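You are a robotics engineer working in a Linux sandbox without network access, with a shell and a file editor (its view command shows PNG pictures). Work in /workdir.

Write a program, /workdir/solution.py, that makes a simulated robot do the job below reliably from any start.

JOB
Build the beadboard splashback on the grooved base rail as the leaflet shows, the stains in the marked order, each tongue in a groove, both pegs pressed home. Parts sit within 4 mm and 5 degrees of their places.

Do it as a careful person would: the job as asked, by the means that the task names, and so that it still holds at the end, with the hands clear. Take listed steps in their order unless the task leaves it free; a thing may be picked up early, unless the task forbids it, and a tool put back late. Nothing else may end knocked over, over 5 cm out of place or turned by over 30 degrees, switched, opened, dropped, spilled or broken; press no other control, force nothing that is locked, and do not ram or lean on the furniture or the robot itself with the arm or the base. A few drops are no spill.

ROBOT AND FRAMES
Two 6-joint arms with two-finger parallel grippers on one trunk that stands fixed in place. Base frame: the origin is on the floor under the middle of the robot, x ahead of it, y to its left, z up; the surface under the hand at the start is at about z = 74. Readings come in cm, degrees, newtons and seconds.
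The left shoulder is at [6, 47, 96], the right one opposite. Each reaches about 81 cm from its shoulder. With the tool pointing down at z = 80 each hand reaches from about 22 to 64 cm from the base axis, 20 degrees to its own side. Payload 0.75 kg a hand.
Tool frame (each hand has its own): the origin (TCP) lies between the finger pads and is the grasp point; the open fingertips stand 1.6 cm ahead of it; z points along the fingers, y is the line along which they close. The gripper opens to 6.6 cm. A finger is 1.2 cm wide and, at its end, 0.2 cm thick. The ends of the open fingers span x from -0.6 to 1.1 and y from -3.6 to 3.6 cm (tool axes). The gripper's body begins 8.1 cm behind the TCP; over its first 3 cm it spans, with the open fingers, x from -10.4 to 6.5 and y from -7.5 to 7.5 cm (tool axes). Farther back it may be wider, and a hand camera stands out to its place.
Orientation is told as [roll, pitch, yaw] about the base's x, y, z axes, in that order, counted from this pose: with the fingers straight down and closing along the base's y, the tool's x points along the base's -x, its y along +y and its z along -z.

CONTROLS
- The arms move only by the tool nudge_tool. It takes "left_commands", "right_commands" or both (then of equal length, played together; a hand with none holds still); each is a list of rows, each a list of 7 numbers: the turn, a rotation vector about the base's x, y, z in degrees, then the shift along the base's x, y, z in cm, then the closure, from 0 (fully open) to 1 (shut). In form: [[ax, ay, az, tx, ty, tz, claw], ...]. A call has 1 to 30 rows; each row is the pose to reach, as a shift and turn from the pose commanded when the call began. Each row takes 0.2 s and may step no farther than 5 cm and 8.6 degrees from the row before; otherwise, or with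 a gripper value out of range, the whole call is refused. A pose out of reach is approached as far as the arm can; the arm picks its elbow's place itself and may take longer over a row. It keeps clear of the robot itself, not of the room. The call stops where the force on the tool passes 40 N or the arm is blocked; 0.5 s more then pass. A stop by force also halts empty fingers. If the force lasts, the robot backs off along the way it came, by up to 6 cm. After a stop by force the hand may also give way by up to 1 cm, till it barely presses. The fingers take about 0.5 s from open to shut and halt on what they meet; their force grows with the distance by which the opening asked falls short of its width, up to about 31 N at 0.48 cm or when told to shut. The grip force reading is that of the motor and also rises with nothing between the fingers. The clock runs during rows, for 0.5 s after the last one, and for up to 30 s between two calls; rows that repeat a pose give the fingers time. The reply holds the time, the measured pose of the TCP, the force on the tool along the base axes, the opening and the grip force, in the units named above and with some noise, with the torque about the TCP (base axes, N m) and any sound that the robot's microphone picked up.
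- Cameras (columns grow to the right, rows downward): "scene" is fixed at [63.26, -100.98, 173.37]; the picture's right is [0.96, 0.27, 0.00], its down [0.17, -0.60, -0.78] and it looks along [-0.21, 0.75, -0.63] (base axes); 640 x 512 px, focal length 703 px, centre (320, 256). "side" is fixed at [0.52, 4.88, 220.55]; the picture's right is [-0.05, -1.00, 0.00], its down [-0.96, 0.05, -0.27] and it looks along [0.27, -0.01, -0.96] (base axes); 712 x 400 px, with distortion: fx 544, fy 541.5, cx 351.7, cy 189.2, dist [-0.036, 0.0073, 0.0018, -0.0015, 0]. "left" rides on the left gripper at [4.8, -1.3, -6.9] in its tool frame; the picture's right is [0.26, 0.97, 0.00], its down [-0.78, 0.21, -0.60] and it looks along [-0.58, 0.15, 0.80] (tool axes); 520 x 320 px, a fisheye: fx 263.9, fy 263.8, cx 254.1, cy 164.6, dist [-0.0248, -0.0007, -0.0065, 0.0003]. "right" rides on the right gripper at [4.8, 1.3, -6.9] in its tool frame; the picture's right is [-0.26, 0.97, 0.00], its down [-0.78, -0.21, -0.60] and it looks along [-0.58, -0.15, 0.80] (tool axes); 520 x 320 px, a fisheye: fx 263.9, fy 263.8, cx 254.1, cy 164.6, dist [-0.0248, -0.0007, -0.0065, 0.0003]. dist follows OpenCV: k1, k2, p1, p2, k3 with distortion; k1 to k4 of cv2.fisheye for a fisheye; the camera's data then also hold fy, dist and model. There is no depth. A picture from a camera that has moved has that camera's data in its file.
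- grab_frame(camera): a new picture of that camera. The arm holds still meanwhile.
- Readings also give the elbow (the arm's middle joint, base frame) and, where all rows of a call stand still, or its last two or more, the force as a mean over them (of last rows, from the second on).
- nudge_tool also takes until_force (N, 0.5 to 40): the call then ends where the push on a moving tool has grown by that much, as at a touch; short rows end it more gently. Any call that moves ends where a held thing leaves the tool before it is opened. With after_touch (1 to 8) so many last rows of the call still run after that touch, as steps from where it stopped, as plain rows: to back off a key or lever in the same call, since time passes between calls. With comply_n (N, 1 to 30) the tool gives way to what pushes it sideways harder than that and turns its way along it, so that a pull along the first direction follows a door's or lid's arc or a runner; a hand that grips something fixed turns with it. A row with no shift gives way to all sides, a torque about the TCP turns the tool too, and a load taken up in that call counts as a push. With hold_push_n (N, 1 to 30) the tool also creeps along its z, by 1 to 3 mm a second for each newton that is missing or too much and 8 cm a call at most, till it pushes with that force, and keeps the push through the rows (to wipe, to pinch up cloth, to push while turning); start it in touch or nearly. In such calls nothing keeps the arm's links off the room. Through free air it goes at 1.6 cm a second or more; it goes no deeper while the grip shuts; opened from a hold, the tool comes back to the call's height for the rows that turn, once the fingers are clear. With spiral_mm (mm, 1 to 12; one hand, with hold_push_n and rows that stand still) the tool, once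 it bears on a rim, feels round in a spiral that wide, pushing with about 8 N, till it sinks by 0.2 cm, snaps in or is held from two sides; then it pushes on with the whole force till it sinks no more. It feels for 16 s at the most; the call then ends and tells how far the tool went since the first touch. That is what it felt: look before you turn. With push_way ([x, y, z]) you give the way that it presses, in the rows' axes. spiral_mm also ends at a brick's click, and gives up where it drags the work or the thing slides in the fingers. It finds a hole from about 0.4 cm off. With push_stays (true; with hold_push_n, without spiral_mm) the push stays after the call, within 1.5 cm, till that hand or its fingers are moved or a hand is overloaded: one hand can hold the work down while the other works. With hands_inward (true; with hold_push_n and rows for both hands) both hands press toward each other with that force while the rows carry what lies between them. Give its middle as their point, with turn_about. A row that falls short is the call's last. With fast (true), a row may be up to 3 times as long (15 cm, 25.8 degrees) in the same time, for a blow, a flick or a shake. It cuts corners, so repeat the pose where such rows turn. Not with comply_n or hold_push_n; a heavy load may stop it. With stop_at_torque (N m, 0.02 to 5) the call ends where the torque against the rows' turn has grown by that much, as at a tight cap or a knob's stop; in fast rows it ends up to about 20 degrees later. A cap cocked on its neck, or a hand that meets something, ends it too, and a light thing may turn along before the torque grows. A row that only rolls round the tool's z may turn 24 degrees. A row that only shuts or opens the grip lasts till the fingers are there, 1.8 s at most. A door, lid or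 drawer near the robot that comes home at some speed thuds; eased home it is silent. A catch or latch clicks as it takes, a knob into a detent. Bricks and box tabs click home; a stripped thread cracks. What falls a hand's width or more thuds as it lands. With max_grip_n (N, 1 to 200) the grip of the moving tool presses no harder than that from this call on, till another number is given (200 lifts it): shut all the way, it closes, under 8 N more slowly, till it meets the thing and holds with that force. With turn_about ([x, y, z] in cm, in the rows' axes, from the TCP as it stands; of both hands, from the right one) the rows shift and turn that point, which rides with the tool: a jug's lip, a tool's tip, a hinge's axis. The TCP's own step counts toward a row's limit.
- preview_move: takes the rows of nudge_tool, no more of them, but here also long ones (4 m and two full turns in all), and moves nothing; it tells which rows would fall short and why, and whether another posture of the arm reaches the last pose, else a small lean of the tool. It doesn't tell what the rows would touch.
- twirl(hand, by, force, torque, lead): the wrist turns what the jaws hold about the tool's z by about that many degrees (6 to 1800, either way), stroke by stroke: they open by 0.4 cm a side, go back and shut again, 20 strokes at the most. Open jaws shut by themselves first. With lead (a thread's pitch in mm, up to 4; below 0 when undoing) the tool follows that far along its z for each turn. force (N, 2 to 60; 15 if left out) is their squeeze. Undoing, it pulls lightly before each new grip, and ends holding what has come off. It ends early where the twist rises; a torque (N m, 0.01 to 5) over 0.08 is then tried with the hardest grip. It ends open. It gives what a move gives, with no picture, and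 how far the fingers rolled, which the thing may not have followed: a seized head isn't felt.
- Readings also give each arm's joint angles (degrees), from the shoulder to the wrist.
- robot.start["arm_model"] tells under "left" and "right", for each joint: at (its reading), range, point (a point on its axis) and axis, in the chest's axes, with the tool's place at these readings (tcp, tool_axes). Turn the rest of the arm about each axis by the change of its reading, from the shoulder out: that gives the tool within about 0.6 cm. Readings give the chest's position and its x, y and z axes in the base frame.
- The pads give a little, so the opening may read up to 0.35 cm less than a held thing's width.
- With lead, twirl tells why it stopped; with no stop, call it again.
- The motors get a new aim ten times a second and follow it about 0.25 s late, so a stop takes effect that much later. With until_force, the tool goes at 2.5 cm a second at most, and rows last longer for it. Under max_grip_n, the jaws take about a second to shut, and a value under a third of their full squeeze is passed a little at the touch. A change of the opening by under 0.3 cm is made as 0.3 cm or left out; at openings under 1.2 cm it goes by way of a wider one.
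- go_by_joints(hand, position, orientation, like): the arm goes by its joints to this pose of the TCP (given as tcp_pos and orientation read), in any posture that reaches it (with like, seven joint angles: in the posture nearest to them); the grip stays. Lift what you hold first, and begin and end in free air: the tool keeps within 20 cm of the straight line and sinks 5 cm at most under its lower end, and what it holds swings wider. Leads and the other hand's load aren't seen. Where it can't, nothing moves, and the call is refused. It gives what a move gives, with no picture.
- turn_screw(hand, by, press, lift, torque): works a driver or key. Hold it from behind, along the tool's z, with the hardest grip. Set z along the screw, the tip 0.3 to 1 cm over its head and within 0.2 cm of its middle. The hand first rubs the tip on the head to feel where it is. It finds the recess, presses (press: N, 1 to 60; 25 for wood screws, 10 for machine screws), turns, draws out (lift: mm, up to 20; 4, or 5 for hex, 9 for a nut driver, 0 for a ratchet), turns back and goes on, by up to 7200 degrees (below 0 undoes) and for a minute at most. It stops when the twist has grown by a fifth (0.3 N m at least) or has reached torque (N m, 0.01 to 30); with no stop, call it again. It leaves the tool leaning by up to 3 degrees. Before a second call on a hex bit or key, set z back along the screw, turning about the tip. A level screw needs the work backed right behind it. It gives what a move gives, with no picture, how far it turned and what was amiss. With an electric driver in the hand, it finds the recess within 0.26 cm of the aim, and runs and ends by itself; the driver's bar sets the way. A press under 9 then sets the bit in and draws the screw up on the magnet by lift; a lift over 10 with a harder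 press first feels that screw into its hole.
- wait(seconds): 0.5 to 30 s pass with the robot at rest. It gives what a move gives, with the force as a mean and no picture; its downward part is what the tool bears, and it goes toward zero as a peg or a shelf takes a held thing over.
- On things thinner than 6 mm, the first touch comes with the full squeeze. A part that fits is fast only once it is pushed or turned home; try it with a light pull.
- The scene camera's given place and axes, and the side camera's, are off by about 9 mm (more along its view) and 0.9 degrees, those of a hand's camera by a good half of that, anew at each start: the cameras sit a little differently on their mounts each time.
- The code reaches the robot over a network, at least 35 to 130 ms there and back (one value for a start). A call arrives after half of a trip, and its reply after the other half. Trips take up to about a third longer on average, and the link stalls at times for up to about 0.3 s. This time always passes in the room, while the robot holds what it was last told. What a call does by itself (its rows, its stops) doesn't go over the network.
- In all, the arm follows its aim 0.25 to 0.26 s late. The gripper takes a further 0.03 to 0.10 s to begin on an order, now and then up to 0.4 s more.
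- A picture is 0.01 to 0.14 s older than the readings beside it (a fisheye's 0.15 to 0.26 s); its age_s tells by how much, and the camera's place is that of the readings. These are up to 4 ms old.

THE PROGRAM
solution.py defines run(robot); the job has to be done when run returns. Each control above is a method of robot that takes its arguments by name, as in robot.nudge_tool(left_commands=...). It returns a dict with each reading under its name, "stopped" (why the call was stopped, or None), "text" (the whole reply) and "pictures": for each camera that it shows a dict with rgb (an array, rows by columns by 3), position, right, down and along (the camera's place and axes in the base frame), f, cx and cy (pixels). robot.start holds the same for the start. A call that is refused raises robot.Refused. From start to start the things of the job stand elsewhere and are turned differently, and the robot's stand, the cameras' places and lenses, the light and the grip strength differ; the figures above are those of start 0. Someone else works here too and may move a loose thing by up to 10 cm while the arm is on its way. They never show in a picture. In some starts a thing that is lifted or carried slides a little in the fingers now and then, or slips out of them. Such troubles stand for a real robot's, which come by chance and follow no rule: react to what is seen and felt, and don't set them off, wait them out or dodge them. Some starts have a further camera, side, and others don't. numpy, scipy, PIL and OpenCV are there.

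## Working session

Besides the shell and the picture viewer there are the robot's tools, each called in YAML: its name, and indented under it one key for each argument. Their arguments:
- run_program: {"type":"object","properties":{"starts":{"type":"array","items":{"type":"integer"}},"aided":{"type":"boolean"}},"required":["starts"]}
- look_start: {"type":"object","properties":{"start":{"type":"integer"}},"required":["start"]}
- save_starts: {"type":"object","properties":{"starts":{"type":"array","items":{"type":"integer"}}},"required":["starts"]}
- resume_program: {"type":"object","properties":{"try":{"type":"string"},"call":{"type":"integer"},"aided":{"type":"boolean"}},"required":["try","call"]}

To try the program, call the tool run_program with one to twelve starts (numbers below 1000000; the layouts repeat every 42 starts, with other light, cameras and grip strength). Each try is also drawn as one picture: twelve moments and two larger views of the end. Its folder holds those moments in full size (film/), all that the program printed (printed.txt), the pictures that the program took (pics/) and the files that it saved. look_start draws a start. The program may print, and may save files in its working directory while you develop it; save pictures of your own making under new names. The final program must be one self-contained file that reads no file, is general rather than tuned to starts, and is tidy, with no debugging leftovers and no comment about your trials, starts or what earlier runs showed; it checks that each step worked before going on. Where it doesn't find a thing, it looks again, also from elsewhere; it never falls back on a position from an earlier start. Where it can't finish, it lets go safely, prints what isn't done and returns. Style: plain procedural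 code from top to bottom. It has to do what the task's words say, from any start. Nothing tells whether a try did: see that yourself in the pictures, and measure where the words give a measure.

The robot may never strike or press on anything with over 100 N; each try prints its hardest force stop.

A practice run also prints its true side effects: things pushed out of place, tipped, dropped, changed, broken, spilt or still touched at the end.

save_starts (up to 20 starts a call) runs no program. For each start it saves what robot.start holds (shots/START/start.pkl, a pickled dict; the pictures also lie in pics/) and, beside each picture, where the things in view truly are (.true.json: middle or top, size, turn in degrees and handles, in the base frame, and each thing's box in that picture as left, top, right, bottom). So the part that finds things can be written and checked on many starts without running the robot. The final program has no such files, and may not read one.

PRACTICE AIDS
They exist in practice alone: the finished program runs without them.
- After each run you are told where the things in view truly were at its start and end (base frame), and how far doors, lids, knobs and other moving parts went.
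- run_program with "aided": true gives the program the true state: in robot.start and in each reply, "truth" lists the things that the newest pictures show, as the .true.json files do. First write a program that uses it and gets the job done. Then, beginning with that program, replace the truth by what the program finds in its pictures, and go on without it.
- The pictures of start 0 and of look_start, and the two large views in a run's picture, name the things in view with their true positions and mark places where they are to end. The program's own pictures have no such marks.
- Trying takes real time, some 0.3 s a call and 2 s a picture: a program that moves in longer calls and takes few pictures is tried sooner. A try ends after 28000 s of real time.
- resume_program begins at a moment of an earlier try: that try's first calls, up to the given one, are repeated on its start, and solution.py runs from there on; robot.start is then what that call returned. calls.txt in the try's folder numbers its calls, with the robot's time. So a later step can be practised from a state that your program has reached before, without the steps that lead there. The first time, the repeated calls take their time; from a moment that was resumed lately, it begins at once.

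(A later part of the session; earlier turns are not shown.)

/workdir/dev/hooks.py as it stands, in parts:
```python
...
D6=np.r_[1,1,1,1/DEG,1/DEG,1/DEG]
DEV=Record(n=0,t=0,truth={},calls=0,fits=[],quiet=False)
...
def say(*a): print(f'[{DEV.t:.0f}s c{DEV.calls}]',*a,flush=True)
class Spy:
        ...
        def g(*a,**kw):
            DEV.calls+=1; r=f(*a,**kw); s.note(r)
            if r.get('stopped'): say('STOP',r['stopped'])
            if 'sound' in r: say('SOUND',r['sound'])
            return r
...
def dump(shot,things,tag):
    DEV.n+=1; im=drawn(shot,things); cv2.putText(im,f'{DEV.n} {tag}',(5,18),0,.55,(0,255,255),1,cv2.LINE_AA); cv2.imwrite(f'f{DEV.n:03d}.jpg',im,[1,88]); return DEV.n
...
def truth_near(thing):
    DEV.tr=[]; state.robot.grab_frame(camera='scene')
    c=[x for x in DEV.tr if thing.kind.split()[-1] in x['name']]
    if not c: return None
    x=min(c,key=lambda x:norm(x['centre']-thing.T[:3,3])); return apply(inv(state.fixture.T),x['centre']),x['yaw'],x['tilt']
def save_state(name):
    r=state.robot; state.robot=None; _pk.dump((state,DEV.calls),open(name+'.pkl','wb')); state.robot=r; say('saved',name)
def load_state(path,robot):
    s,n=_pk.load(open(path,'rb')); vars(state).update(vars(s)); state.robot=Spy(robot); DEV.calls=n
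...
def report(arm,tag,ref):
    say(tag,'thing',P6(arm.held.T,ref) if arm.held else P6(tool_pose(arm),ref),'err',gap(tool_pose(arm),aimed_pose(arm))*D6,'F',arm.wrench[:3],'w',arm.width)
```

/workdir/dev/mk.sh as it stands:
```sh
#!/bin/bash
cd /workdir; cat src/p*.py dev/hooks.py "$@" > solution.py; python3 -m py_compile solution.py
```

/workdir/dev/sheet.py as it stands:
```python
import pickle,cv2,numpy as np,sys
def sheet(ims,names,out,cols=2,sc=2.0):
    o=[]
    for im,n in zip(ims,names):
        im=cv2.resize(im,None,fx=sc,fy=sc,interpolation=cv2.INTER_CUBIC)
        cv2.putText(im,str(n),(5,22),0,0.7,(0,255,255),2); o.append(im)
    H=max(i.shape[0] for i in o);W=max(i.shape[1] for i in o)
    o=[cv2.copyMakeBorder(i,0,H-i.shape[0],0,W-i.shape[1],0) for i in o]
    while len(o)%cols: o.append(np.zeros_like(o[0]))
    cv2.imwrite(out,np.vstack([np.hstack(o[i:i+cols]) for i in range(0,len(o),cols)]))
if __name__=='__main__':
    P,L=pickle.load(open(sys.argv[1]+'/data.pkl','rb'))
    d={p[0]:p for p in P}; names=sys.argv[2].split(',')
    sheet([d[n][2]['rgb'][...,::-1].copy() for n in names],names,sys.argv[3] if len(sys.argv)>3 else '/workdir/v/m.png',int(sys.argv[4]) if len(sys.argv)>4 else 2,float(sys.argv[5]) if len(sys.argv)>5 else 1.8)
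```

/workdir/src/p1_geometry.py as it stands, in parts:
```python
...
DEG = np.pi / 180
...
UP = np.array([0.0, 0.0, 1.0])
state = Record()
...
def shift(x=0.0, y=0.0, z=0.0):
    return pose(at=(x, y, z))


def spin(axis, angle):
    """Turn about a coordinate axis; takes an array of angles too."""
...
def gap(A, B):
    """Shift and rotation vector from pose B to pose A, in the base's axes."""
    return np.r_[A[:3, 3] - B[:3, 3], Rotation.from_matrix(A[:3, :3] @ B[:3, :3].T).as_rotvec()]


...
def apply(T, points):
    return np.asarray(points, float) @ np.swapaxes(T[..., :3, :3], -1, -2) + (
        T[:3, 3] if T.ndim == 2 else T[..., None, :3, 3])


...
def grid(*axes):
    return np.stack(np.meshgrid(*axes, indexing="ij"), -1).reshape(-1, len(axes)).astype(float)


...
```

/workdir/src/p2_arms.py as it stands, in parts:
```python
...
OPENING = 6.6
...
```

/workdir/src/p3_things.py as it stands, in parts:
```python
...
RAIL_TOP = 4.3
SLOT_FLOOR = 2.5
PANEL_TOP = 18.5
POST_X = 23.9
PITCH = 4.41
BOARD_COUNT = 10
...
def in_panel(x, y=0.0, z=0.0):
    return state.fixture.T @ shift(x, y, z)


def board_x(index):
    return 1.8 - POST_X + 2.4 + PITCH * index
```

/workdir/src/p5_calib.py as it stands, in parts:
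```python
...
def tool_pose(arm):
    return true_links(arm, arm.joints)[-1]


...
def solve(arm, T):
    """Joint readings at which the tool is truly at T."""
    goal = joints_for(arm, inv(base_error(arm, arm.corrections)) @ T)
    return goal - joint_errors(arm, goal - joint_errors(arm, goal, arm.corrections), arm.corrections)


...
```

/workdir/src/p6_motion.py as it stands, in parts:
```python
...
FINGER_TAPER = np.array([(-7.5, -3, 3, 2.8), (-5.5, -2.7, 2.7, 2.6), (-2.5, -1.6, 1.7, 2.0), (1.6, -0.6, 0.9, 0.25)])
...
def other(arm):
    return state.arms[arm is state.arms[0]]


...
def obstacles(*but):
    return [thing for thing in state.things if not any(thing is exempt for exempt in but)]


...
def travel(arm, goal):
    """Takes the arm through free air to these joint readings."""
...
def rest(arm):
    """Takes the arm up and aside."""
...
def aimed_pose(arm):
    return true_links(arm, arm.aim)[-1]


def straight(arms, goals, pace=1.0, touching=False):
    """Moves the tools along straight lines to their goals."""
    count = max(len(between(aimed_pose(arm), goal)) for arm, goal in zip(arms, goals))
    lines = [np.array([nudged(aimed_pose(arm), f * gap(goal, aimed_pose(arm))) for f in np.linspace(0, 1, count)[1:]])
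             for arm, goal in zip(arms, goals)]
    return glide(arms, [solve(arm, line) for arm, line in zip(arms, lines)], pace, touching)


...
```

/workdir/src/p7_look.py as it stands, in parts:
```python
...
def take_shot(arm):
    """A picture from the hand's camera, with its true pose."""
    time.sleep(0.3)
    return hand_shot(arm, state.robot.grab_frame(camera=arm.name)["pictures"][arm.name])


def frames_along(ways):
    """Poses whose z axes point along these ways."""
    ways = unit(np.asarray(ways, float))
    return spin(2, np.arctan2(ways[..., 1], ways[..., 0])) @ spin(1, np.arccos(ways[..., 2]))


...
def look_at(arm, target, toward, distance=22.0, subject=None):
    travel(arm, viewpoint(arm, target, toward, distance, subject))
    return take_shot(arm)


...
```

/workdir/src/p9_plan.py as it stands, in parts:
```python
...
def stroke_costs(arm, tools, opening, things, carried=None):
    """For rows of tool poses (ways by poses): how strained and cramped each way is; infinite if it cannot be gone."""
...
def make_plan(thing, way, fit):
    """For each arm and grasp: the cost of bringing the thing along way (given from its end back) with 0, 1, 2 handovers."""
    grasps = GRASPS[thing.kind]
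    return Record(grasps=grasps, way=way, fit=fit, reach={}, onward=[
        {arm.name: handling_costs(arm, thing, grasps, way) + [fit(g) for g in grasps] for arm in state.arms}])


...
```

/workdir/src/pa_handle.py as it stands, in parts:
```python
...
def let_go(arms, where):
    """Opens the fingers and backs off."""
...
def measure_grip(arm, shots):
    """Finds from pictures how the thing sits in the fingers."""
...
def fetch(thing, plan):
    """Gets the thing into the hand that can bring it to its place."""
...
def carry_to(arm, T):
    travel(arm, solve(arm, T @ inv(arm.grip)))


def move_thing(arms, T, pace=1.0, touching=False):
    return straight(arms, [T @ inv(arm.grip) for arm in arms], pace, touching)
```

run_program:
  starts: [0]
  aided: true

```text
start 0: the program ran to its end; ended at 121 s after 63 calls; force stops 0; side effects: none; picture: runs/010_start0/film.png
truly, at the start (base frame, cm): bare pine board middle [46.6, 33.1, 82.5], turned -90.0 degrees; honey pine board middle [29.8, -35.5, 82.5], turned -90.0 degrees; bare pine board middle [52.2, -35.5, 82.5], turned -90.0 degrees; honey pine board middle [29.8, 35.5, 82.5], turned -90.0 degrees; walnut pine board middle [41.0, 35.5, 82.5], turned -90.0 degrees; walnut pine board middle [46.6, -37.9, 82.5], turned -90.0 degrees; honey pine board middle [35.4, -37.9, 82.5], turned -90.0 degrees; bare pine board middle [35.4, 33.1, 82.5], turned -90.0 degrees; honey pine board middle [52.2, 35.5, 82.5], turned -90.0 degrees; bare pine board middle [41.0, -35.5, 82.5], turned -90.0 degrees; tongued post middle [29.9, 18.7, 75.3], turned 170.0 degrees; grooved post middle [29.2, -17.0, 75.3], turned -4.0 degrees; cap rail middle [37.5, -1.0, 75.1], turned -90.0 degrees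; locking peg middle [45.2, 6.7, 74.8], turned -68.0 degrees; locking peg middle [43.6, -13.2, 74.8], turned 171.0 degrees; leaflet middle [74.0, -3.1, 87.3], turned -110.0 degrees
truly, at the end (base frame, cm): bare pine board middle [46.6, 33.1, 82.5], turned -90.0 degrees; honey pine board middle [29.8, -35.5, 82.5], turned -90.0 degrees; bare pine board middle [52.2, -35.5, 82.5], turned -90.0 degrees; honey pine board middle [29.8, 35.5, 82.5], turned -90.0 degrees; walnut pine board middle [41.0, 35.5, 82.5], turned -90.0 degrees; walnut pine board middle [46.6, -37.9, 82.5], turned -90.0 degrees; honey pine board middle [35.4, -37.9, 82.5], turned -90.0 degrees; bare pine board middle [35.4, 33.1, 82.5], turned -90.0 degrees; honey pine board middle [52.2, 35.5, 82.5], turned -90.0 degrees; bare pine board middle [41.0, -35.5, 82.5], turned -90.0 degrees; tongued post middle [49.5, 22.7, 83.8], turned -90.0 degrees; grooved post middle [29.2, -17.0, 75.3], turned -4.0 degrees; cap rail middle [37.5, -1.0, 75.1], turned -90.0 degrees; locking peg middle [45.2, 6.7, 74.8], turned -68.0 degrees; locking peg middle [43.6, -13.2, 74.8], turned 171.0 degrees; leaflet middle [74.0, -3.1, 87.3], turned -110.0 degrees
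[57s c28] left 7 1.0 [ 0.84  0.03 -0.11 -0.06  0.01  0.41  0.12 -0.42 -0.54  0.2   0.24  0.2 ] [ 0.29 -0.13 -0.08 -1.91  2.55 -1.63 -0.    0.01 -0.01  0.05  0.1  -0.  ]
[57s c28] right 7 0.9716981132075472 [ 0.35 -0.05  0.01  0.05 -0.09 -0.34  0.45  0.02 -0.64 -0.19  0.11 -0.24] [-0.23 -0.7   0.36  1.35  0.22 -2.27  0.    0.07 -0.01  0.11  0.35  0.  ]
[57s c28] saved s0
[67s c30] fit tongued post table [15] 0.88 L102 [ 0.08  0.    0.18  0.01 -0.31 -0.  ]
[77s c35] fit tongued post hand [16] 0.79 L51 [-0.05 -0.11  0.08 -0.14 -0.09  0.  ]
[81s c37] fit tongued post hand [17] 0.97 L33 [ 0.07 -0.03 -0.16 -0.05 -0.07  0.21]
[97s c44] fit tongued post hand [18] 0.95 L60 [ 0.12 -0.1  -0.26 -0.47 -0.07 -0.04]
[97s c44] hover thing [-0.06 -0.01  4.71 -0.1   0.32 -0.01] err [ 0.06  0.12 -0.01  0.41 -0.4  -0.03] F [-10.8   4.8  -0.2] w 2.54
[97s c45] truth (array([-23.8,   0. ,  14.3]), -91.0, 0)
[104s c47] fit tongued post hand [19, 20] 0.88 L141 [-0.11 -0.03 -0.05  0.04 -0.11 -0.67]
[104s c47] hover thing [-0.09 -0.03  4.66 -0.02  0.15 -0.55] err [ 0.06  0.05 -0.01  0.35 -0.46  0.11] F [-4.8  2.9  0.4] w 2.54
[104s c47] saved s1
[106s c48] h 4 thing [-0.    0.14  4.02 -0.03  0.18 -0.21] err [ 0.14 -0.02  0.02  0.18  0.03 -0.21] F [ 2.7 -0.7  2.8] w 2.54
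[106s c49] truth (array([-23.7,   0.2,  13.7]), -90.0, 0)
[108s c50] h 2.7 thing [ 0.04  0.01  2.56 -0.02  0.11 -0.02] err [ 0.01 -0.05 -0.14  0.11  0.02 -0.02] F [ 1.6 -0.9  2.6] w 2.54
[108s c51] truth (array([-23.7,   0. ,  12.2]), -90.0, 0)
[109s c52] h 1.5 thing [0.06 0.   1.5  0.1  0.23 0.04] err [-0.01 -0.09  0.01  0.23 -0.1   0.04] F [ 0.6 -2.   3.2] w 2.54
[109s c53] truth (array([-23.7,   0. ,  11.2]), -90.0, 0)
[111s c54] h 0.5 thing [ 0.04 -0.01  0.42  0.1   0.25 -0.  ] err [-0.02 -0.07 -0.08  0.25 -0.1  -0.  ] F [ 0.4 -1.3  3.4] w 2.54
[111s c55] truth (array([-23.7,   0. ,  10.1]), -90.0, 0)
[112s c56] h 0 thing [0.05 0.02 0.07 0.1  0.35 0.01] err [ 0.01 -0.09  0.07  0.35 -0.1   0.01] F [ 2.  -0.6  6.3] w 2.54
[112s c57] truth (array([-23.7,   0. ,   9.8]), -90.0, 0)
[113s c58] h -0.4 thing [0.05 0.04 0.06 0.21 0.25 0.02] err [ 0.02 -0.08  0.46  0.25 -0.21  0.02] F [ 3.  -0.8 10.5] w 2.54
[113s c59] truth (array([-23.7,   0. ,   9.8]), -90.0, 0)
[113s c59] dict_keys(['stopped', 'text', 'taken', 'truth', 'pictures'])
[116s c62] truth (array([-23.7,   0. ,   9.8]), -90.0, 0)
[121s c63] saved s2
```

```bash
cd /workdir; cat > dev/v.py <<'EOF'
import sys,cv2,glob
sys.path.insert(0,'/workdir/dev')
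from sheet import sheet
d=sorted(glob.glob('/workdir/runs/'+sys.argv[1]+'*'))[0]; ns=[]
for p in sys.argv[2].split(','):
    a,*b=p.split('-'); ns+=list(range(int(a),int(b[0] if b else a)+1))
sheet([cv2.imread(f'{d}/f{n:03d}.jpg') for n in ns],['']*len(ns),'/workdir/v/m.png',int(sys.argv[3]) if len(sys.argv)>3 else 2,float(sys.argv[4]) if len(sys.argv)>4 else 1)
EOF
python3 dev/v.py 010 15-20
```

```text
(no output)
```

View /workdir/v/m.png

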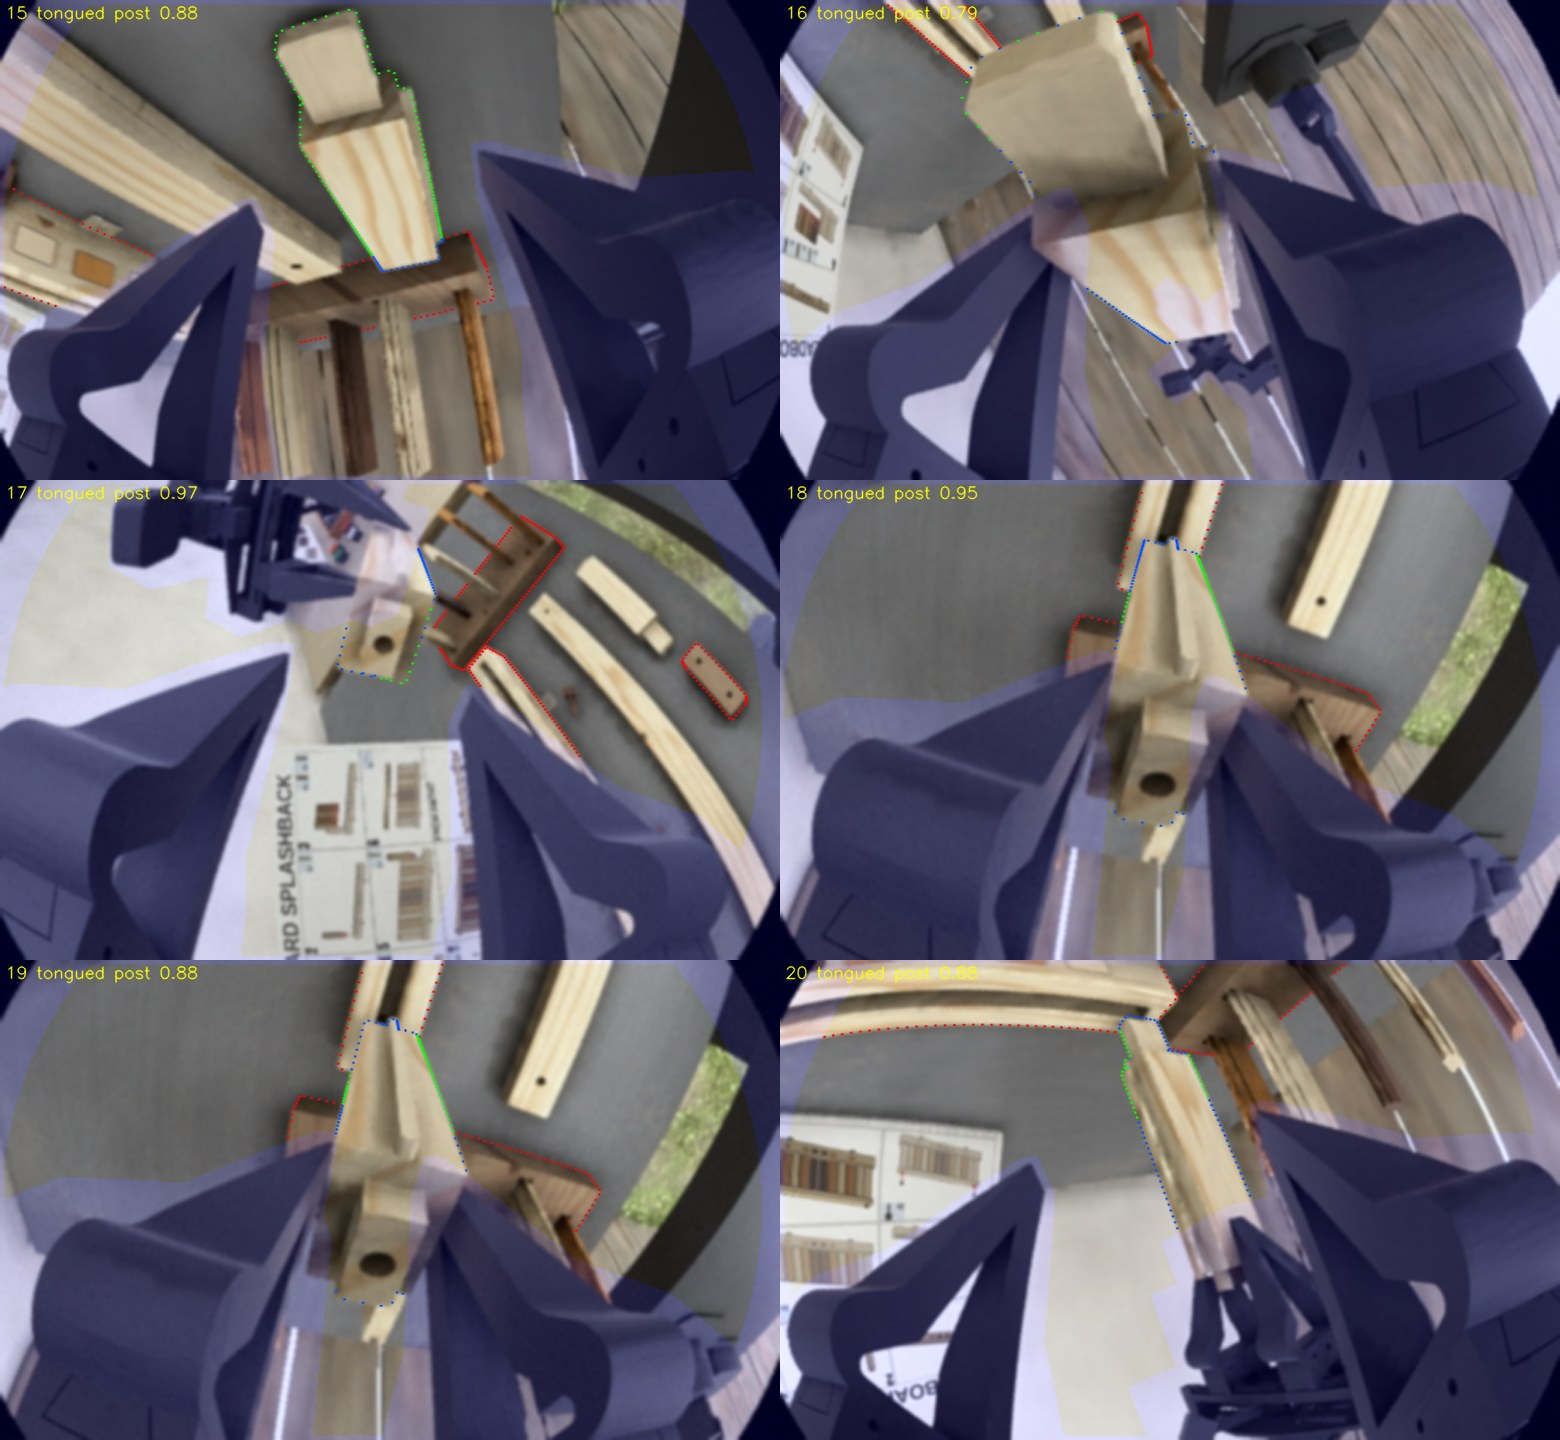

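```bash
cd /workdir; cat >> dev/hooks.py <<'EOF'
ORDER='bare honey bare honey walnut walnut honey bare honey bare'.split()
def pick_board(i):
    c=[b for b in state.things if b.kind=='board' and b.where=='rack' and b.stain==ORDER[i]]
    return min(c,key=lambda b:(np.sign(apply(inv(state.fixture.T),b.T[:3,3])[0])*(1 if i<5 else -1),b.T[0,3]))
def panel_truth():
    DEV.tr=[]; state.robot.grab_frame(camera='scene'); o=[]
    for x in DEV.tr:
        p=apply(inv(state.fixture.T),x['centre'])
        if abs(p[1])<2.5 and abs(p[0])<28: o.append((round(p[0],1),round(p[1],1),round(p[2],1),x['name'][:2],x['yaw'],x['tilt']))
    return ' '.join(f'{n}({a},{b},{c}|{y:.0f},{t})' for a,b,c,n,y,t in sorted(o))
EOF
cat > dev/exp5.py <<'EOF'
def run(robot):
    load_state('/workdir/runs/010_start0/s2.pkl',robot)
    for i in range(4):
        b=pick_board(i); goal=in_panel(board_x(i),0,10.5); gp=1.2 if i<2 else 2.5
        plan=make_plan(b,np.array([goal,goal@shift(gp,0,0),goal@shift(gp,0,3.5)]),lambda g:0 if g.closing else np.inf)
        arm=fetch(b,plan)
        carry_to(arm,goal@shift(gp,0,3))
        own=take_shot(arm); measure_grip(arm,[own]); report(arm,'hover',goal); say('truth',truth_near(b))
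        obs=look_at(other(arm),b.T[:3,3]-3*UP,state.fixture.T[:3,:3]@[.7,-.7,.5],24,b)
        measure_grip(arm,[own,obs]); report(arm,'hover',goal)
        for h in (2.3,.9,.15):
            move_thing([arm],goal@shift(gp,0,h),.4,h<2); report(arm,f'h {h}',goal)
        say(panel_truth())
        if i<2:
            for x,t in ([(.6,0),(0,0),(-.4,0)],[(.6,3),(.2,3),(-.1,1.5),(-.4,0)])[i]:
                move_thing([arm],goal@shift(x,0,.15)@spin(1,t*DEG),.3,True); report(arm,f'x {x}',goal); say(panel_truth())
            move_thing([arm],goal,.3,True)
            let_go([arm],'panel'); b.T=goal
        else:
            move_thing([arm],goal@shift(gp,0,-.1),.3,True)
            let_go([arm],'panel'); say(panel_truth()); rest(arm)
            p=other(arm); p.opening=0; h=(-4.5,0)[i-2]
            base=goal@shift(2.4,0,h)@frames_along([-.7,.7,-.3])
            c=[base@spin(2,k*np.pi/2)@shift(0,0,-1.2) for k in range(4)]
            tools=np.array([[shift(y=-gp-1.5)@T,T] for T in c]); cs=stroke_costs(p,tools,[0]*4,obstacles(b)); say(cs)
            T=c[cs.argmin()]; travel(p,solve(p,shift(y=-gp-1.5)@T))
            for x in (gp,1,.5,0,-.4):
                straight([p],[shift(y=-x)@T],.3,True); say(x,gap(tool_pose(p),aimed_pose(p))*D6,p.wrench[:3],panel_truth())
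            dump(take_shot(p),[b],'push')
            straight([p],[shift(y=-4)@T]); b.T=goal; p.opening=OPENING; rest(p)
        say(panel_truth()); save_state(f'b{i}')
EOF
dev/mk.sh dev/exp5.py
```

```text
(no output)
```

resume_program:
  try: "runs/010_start0"
  call: 63
  aided: true

```text
start 0: the program crashed; ended at 244 s after 72 calls; force stops 0; side effects: none; picture: runs/011_start0/film.png
truly, at the start (base frame, cm): bare pine board middle [46.6, 33.1, 82.5], turned -90.0 degrees; honey pine board middle [29.8, -35.5, 82.5], turned -90.0 degrees; bare pine board middle [52.2, -35.5, 82.5], turned -90.0 degrees; honey pine board middle [29.8, 35.5, 82.5], turned -90.0 degrees; walnut pine board middle [41.0, 35.5, 82.5], turned -90.0 degrees; walnut pine board middle [46.6, -37.9, 82.5], turned -90.0 degrees; honey pine board middle [35.4, -37.9, 82.5], turned -90.0 degrees; bare pine board middle [35.4, 33.1, 82.5], turned -90.0 degrees; honey pine board middle [52.2, 35.5, 82.5], turned -90.0 degrees; bare pine board middle [41.0, -35.5, 82.5], turned -90.0 degrees; tongued post middle [29.9, 18.7, 75.3], turned 170.0 degrees; grooved post middle [29.2, -17.0, 75.3], turned -4.0 degrees; cap rail middle [37.5, -1.0, 75.1], turned -90.0 degrees; locking peg middle [45.2, 6.7, 74.8], turned -68.0 degrees; locking peg middle [43.6, -13.2, 74.8], turned 171.0 degrees; leaflet middle [74.0, -3.1, 87.3], turned -110.0 degrees
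truly, at the end (base frame, cm): bare pine board middle [49.5, 7.3, 84.6], turned -90.0 degrees; honey pine board middle [29.8, -35.5, 82.5], turned -90.0 degrees; bare pine board middle [52.2, -35.5, 82.5], turned -90.0 degrees; honey pine board middle [49.5, 14.3, 84.6], turned -90.0 degrees; walnut pine board middle [41.0, 35.5, 82.5], turned -90.0 degrees; walnut pine board middle [46.6, -37.9, 82.5], turned -90.0 degrees; honey pine board middle [35.4, -37.9, 82.5], turned -90.0 degrees; bare pine board middle [49.5, 18.7, 84.6], turned -90.0 degrees; honey pine board middle [52.2, 35.5, 82.5], turned -90.0 degrees; bare pine board middle [41.0, -35.5, 82.5], turned -90.0 degrees; tongued post middle [49.5, 22.7, 83.8], turned -90.0 degrees; grooved post middle [29.2, -17.0, 75.3], turned -4.0 degrees; cap rail middle [37.5, -1.0, 75.1], turned -90.0 degrees; locking peg middle [45.2, 6.7, 74.8], turned -68.0 degrees; locking peg middle [43.6, -13.2, 74.8], turned 171.0 degrees; leaflet middle [74.0, -3.1, 87.3], turned -110.0 degrees
 [ 0.41  0.    0.26  0.46  2.69 -0.14] err [-0.05 -0.17  0.12 -0.31 -0.46 -0.16] F [ 14.  -11.7   0.5] w 1.09
[193s c107] to(-23.7,0.0,9.8|-90,0) ba(-19.7,0.0,10.6|-90,0) ho(-14.9,0.0,10.7|-90,2)
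[195s c108] x -0.1 thing [ 0.14 -0.    0.2   0.16  1.43 -0.28] err [-0.02 -0.23  0.05 -0.07 -0.16 -0.28] F [ 12.9 -11.2   0. ] w 1.09
[195s c109] to(-23.7,0.0,9.8|-90,0) ba(-19.7,0.0,10.6|-90,0) ho(-15.2,0.0,10.6|-90,1)
[197s c110] x -0.4 thing [-0.13 -0.06  0.19  0.4  -0.41 -0.37] err [-0.11 -0.22  0.04 -0.41 -0.4  -0.37] F [ 12.1 -10.8   0.3] w 1.09
[197s c111] to(-23.8,0.0,9.8|-90,1) ba(-19.8,0.0,10.6|-90,1) ho(-15.4,0.0,10.6|-90,1)
[201s c115] to(-23.7,0.0,9.8|-90,0) ba(-19.7,0.0,10.6|-90,0) ho(-15.3,0.0,10.6|-90,0)
[201s c115] saved b1
[210s c118] fit board rack [9] 0.88 L65 [ 0.09  0.01  0.   -0.04  0.03 -0.34]
[224s c123] fit board hand [10] 1.00 L46 [ 0.01  0.1   0.01  0.43 -0.42  0.32]
[224s c123] hover thing [ 2.26  0.03  2.85  0.11 -0.38  0.64] err [-0.07  0.25 -0.3   0.19  0.45  0.29] F [ 1.7 -1.5  2.5] w 1.09
[224s c124] truth (array([-8.7, -0.1, 13.1]), -90.0, 0)
[230s c126] fit board hand [11, 12] 0.93 L122 [-0.25 -0.07 -0.29  0.34  0.83  0.05]
[230s c126] hover thing [ 2.03 -0.01  2.39  0.26  0.71  0.57] err [-0.01  0.21 -0.47  0.45  0.64  0.18] F [-2.9  1.4  0.1] w 1.09
[232s c127] h 2.3 thing [2.39 0.07 2.23 0.14 0.19 0.24] err [ 0.05  0.08 -0.07  0.19 -0.14  0.24] F [-12.8  10.5  -2.7] w 1.09
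[234s c128] h 0.9 thing [ 2.47  0.15  0.86  0.23 -0.04  0.06] err [ 0.13  0.04 -0.04 -0.04 -0.23  0.06] F [0.3 0.6 2.8] w 1.09
[235s c129] h 0.15 thing [ 2.43  0.14 -0.03  0.23  0.04  0.11] err [ 0.11  0.07 -0.18  0.04 -0.23  0.11] F [ 4.2 -4.1  2.8] w 1.09
[235s c130] to(-23.7,0.0,9.8|-90,0) ba(-19.7,0.0,10.6|-90,0) ho(-15.3,0.0,10.6|-90,0) ba(-8.3,0.0,10.6|-90,0)
[239s c134] to(-23.7,0.0,9.8|-90,0) ba(-19.7,0.0,10.6|-90,0) ho(-15.3,0.0,10.6|-90,0) ba(-8.3,0.0,10.6|-90,0)
[244s c135] [inf inf inf inf]
Traceback (most recent call last):
  File "solution.py", line 1256, in run
    T=c[cs.argmin()]; travel(p,solve(p,shift(y=-gp-1.5)@T))
                      ~~~~~~^^^^^^^^^^^^^^^^^^^^^^^^^^^^^^^
  File "solution.py", line 778, in travel
    raise Setback(f"the {arm.name} arm finds no free way")
<run_path>.Setback: the right arm finds no free way
```

```bash
cd /workdir; head -45 runs/011_start0/printed.txt; ls runs/011_start0 | head -30;  python3 dev/v.py 011 1-4,11-12
```

```text
[131s c66] fit board rack [1] 0.79 L48 [ 0.1   0.02  0.   -0.07  0.02 -0.28]
[140s c71] fit board hand [2] 1.00 L31 [-0.01  0.1   0.02  0.58 -0.27  0.32]
[140s c71] hover thing [ 1.08 -0.2   3.04  0.45 -0.35  0.9 ] err [-0.29  0.11  0.02 -0.07  0.14  0.59] F [-11.6   7.3  -1.9] w 1.09
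[140s c72] truth (array([-18.6,  -0.2,  13.5]), -89.0, 0)
[146s c74] fit board hand [3, 4] 0.89 L105 [-0.02 -0.16  0.06 -0.3   0.53 -0.16]
[146s c74] hover thing [ 1.14 -0.16  3.1   0.24  0.13  0.73] err [-0.1   0.03  0.01 -0.11  0.05  0.58] F [-7.3  4.9 -1.4] w 1.09
[148s c75] h 2.3 thing [ 1.17 -0.02  2.3  -0.04  0.3   0.04] err [-0.01 -0.01  0.    0.3   0.04  0.04] F [-2.2  0.6  2.1] w 1.09
[150s c76] h 0.9 thing [ 1.28  0.07  0.96 -0.25 -0.4   0.03] err [ 0.1  -0.03  0.06 -0.4   0.25  0.03] F [ 1.8 -1.   3.4] w 1.09
[151s c77] h 0.15 thing [ 1.28  0.08  0.21 -0.25 -0.4   0.07] err [ 0.11 -0.03  0.06 -0.4   0.25  0.07] F [ 2.2 -1.   4.3] w 1.09
[151s c78] to(-23.7,0.0,9.8|-90,0) ba(-18.5,0.1,10.6|-90,1)
[153s c79] x 0.6 thing [ 0.82  0.07  0.22 -0.24 -0.3   0.18] err [ 0.09 -0.19  0.07 -0.3   0.24  0.18] F [ 11.2 -10.   -0.3] w 1.09
[153s c80] to(-23.7,0.0,9.8|-90,0) ba(-18.9,0.1,10.6|-90,1)
[154s c81] x 0 thing [ 0.15  0.06  0.24 -0.33 -0.14  0.19] err [ 0.1  -0.14  0.09 -0.14  0.33  0.19] F [10.8 -9.  -0.6] w 1.09
[154s c82] to(-23.7,0.0,9.8|-90,0) ba(-19.6,0.1,10.6|-90,1)
[155s c83] x -0.4 thing [-0.08  0.04  0.22 -0.22 -0.36  0.02] err [ 0.07 -0.28  0.07 -0.36  0.22  0.02] F [12.1 -8.  -0.4] w 1.09
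[155s c84] to(-23.8,0.0,9.8|-90,1) ba(-19.8,0.0,10.6|-90,1)
[160s c88] to(-23.7,0.0,9.8|-90,0) ba(-19.7,0.0,10.6|-90,0)
[160s c88] saved b0
[168s c91] fit board rack [5] 0.82 L47 [ 0.06  0.01 -0.   -0.05  0.    0.04]
[179s c96] fit board hand [6] 0.92 L35 [-0.05  0.08  0.02  0.51  0.33  0.21]
[179s c96] hover thing [ 1.02 -0.07  3.06  0.32  0.27  0.22] err [-0.14  0.13  0.02 -0.04  0.2   0.02] F [-11.9  10.1  -3.2] w 1.09
[179s c97] truth (array([-14.2,  -0.1,  13.5]), -90.0, 0)
[185s c99] fit board hand [7, 8] 0.90 L111 [ 0.02 -0.17  0.01 -0.26  0.14 -0.32]
[185s c99] hover thing [ 1.11 -0.04  3.11  0.18  0.38 -0.07] err [ 0.05  0.07  0.06 -0.07  0.09  0.05] F [-9.6  6.8 -1.6] w 1.09
[187s c100] h 2.3 thing [ 1.36  0.07  2.36  0.09 -0.14 -0.02] err [ 0.06 -0.14  0.06 -0.14 -0.09 -0.02] F [ 1.7 -1.7  3.1] w 1.09
[188s c101] h 0.9 thing [ 1.27  0.01  0.84 -0.1  -0.13 -0.02] err [ 0.02 -0.06 -0.06 -0.13  0.1  -0.02] F [ 1.2 -2.4  2.7] w 1.09
[190s c102] h 0.15 thing [ 1.29  0.05  0.14  0.08 -0.23  0.03] err [ 0.04 -0.06 -0.01 -0.23 -0.08  0.03] F [ 9.7 -8.6  8.7] w 1.09
[190s c103] to(-23.7,0.0,9.8|-90,0) ba(-19.7,0.0,10.6|-90,0) ho(-14.0,0.0,10.6|-90,1)
[192s c104] x 0.6 thing [ 1.02 -0.03  0.26  0.35  2.31 -0.16] err [-0.08 -0.34  0.11 -0.69 -0.34 -0.16] F [-8.9  6.6  0.3] w 1.09
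[192s c105] to(-23.7,0.0,9.8|-90,0) ba(-19.7,0.0,10.6|-90,0) ho(-14.3,0.0,10.7|-90,2)
[193s c106] x 0.2 thing [ 0.41  0.    0.26  0.46  2.69 -0.14] err [-0.05 -0.17  0.12 -0.31 -0.46 -0.16] F [ 14.  -11.7   0.5] w 1.09
[193s c107] to(-23.7,0.0,9.8|-90,0) ba(-19.7,0.0,10.6|-90,0) ho(-14.9,0.0,10.7|-90,2)
[195s c108] x -0.1 thing [ 0.14 -0.    0.2   0.16  1.43 -0.28] err [-0.02 -0.23  0.05 -0.07 -0.16 -0.28] F [ 12.9 -11.2   0. ] w 1.09
[195s c109] to(-23.7,0.0,9.8|-90,0) ba(-19.7,0.0,10.6|-90,0) ho(-15.2,0.0,10.6|-90,1)
[197s c110] x -0.4 thing [-0.13 -0.06  0.19  0.4  -0.41 -0.37] err [-0.11 -0.22  0.04 -0.41 -0.4  -0.37] F [ 12.1 -10.8   0.3] w 1.09
[197s c111] to(-23.8,0.0,9.8|-90,1) ba(-19.8,0.0,10.6|-90,1) ho(-15.4,0.0,10.6|-90,1)
[201s c115] to(-23.7,0.0,9.8|-90,0) ba(-19.7,0.0,10.6|-90,0) ho(-15.3,0.0,10.6|-90,0)
[201s c115] saved b1
[210s c118] fit board rack [9] 0.88 L65 [ 0.09  0.01  0.   -0.04  0.03 -0.34]
[224s c123] fit board hand [10] 1.00 L46 [ 0.01  0.1   0.01  0.43 -0.42  0.32]
[224s c123] hover thing [ 2.26  0.03  2.85  0.11 -0.38  0.64] err [-0.07  0.25 -0.3   0.19  0.45  0.29] F [ 1.7 -1.5  2.5] w 1.09
[224s c124] truth (array([-8.7, -0.1, 13.1]), -90.0, 0)
[230s c126] fit board hand [11, 12] 0.93 L122 [-0.25 -0.07 -0.29  0.34  0.83  0.05]
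[230s c126] hover thing [ 2.03 -0.01  2.39  0.26  0.71  0.57] err [-0.01  0.21 -0.47  0.45  0.64  0.18] F [-2.9  1.4  0.1] w 1.09
[232s c127] h 2.3 thing [2.39 0.07 2.23 0.14 0.19 0.24] err [ 0.05  0.08 -0.07  0.19 -0.14  0.24] F [-12.8  10.5  -2.7] w 1.09
b0.pkl
b1.pkl
calls.txt
f001.jpg
f002.jpg
f003.jpg
f004.jpg
f005.jpg
f006.jpg
f007.jpg
f008.jpg
f009.jpg
f010.jpg
f011.jpg
f012.jpg
film
film.png
pics
printed.txt
solution.py
```

View /workdir/v/m.png

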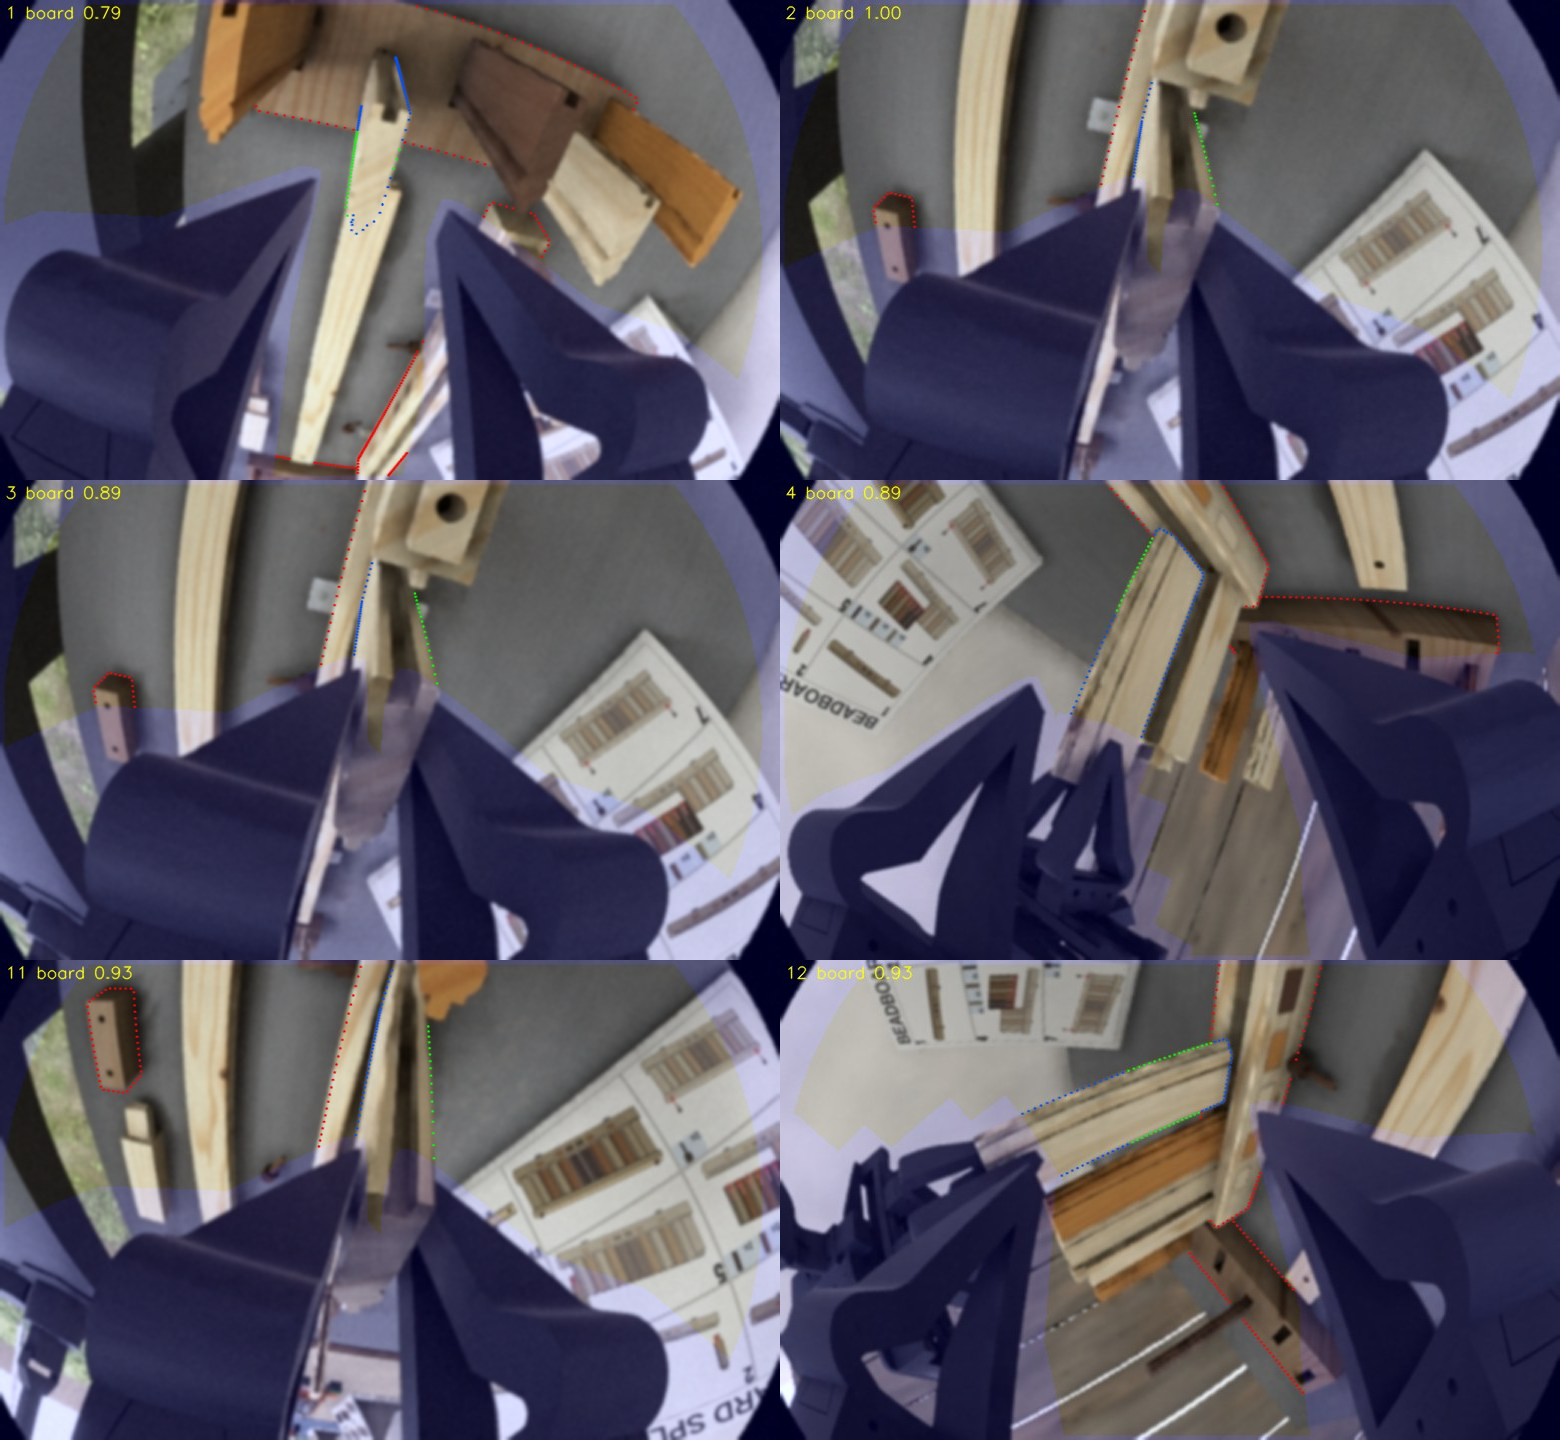

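```bash
cd /workdir; sed -i 's/^SLOT_FLOOR = 2.5/SLOT_FLOOR = 2.6/; s/^PANEL_TOP = 18.5/PANEL_TOP = 18.6/; s/^PITCH = 4.41/PITCH = 4.4/' src/p3_things.py
cat > dev/exp6.py <<'EOF'
def push_pose(b,x_end,h,run_up):
    ang=grid(np.arange(-45,46,15),np.arange(0,61,15),np.arange(0,360,90))*DEG
    R=spin(2,np.pi/2+ang[:,0])@spin(1,np.pi/2+ang[:,1])@spin(2,ang[:,2])@shift(-.1,0,-.7)
    best=None
    for p in state.arms:
        pts=apply(R,np.concatenate([grid([a,c],[-t,t],[z]) for z in np.arange(-1.5,1.7,.1) for a,c,t in [[np.interp(z,FINGER_TAPER[:,0],FINGER_TAPER[:,k]) for k in(1,2,3)]]]))
        off=np.where(abs(pts[...,1])<.25,pts[...,0],9).min(1)
        T=np.array([in_panel(x_end+2.4-o,0,h)@r for o,r in zip(off,R)])
        tools=np.stack([shift(y=-run_up)@T,T],1)
        stand=Record(T=in_panel(x_end-.6,0,10.6),shape=b.shape)
        cs=stroke_costs(p,tools,[0]*len(T),obstacles(b)+[stand])+.5*abs(ang[:,0])+.3*ang[:,1]
        if best is None or cs.min()<best[0]: best=(cs.min(),p,T[cs.argmin()],ang[cs.argmin()]/DEG)
    say(best[0],best[1].name,best[3]); return best[1:3]
def run(robot):
    load_state('/workdir/runs/011_start0/b1.pkl',robot)
    for i in range(2,10):
        b=pick_board(i); goal=in_panel(board_x(i),0,10.6); gp=[0,0,2.5,5,1.5,1.5,1.2,1.2,1.2,1.2][i]
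        plan=make_plan(b,np.array([goal@shift(gp,0,0),goal@shift(gp,0,3.5)]),lambda g:(0 if g.closing!=(i==4) else np.inf))
        arm=fetch(b,plan)
        carry_to(arm,goal@shift(gp,0,3))
        own=take_shot(arm)
        obs=look_at(other(arm),b.T[:3,3]-3*UP,state.fixture.T[:3,:3]@[.5*arm.side,-.9,.4],24,b)
        measure_grip(arm,[own,obs]); report(arm,'hover',goal)
        for h in (2.3,.8,.1):
            move_thing([arm],goal@shift(gp,0,h),.4,h<2); report(arm,f'h {h}',goal)
        if i>=6:
            for x,t in [(-.4,0)]:
                move_thing([arm],goal@shift(x,0,.1)@spin(1,t*DEG),.3,True); report(arm,f'x {x}',goal); say(panel_truth())
            move_thing([arm],goal,.3,True)
            let_go([arm],'panel'); b.T=goal
        else:
            move_thing([arm],goal@shift(gp,0,-.1),.3,True)
            arm.grasp=Record(**{**vars(arm.grasp),'opening':min(arm.grasp.opening,5.6)})
            let_go([arm],'panel'); say(panel_truth()[-50:]); rest(arm)
            p,T=push_pose(b,board_x(i),[0,0,5.8,5.8,8,10][i],gp+1.5); p.opening=0
            travel(p,solve(p,shift(y=-gp-1.5)@T))
            for x in (gp/2,.5,0,-.5):
                straight([p],[shift(y=-x)@T],.3,True); say(x,gap(tool_pose(p),aimed_pose(p))*D6,p.wrench[:3],panel_truth()[-50:])
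            dump(take_shot(p),[b],'push')
            straight([p],[shift(y=-2)@T]); b.T=goal; p.opening=OPENING; rest(p)
        say(panel_truth()[-50:]); save_state(f'b{i}')
EOF
dev/mk.sh dev/exp6.py
```

```text
(no output)
```

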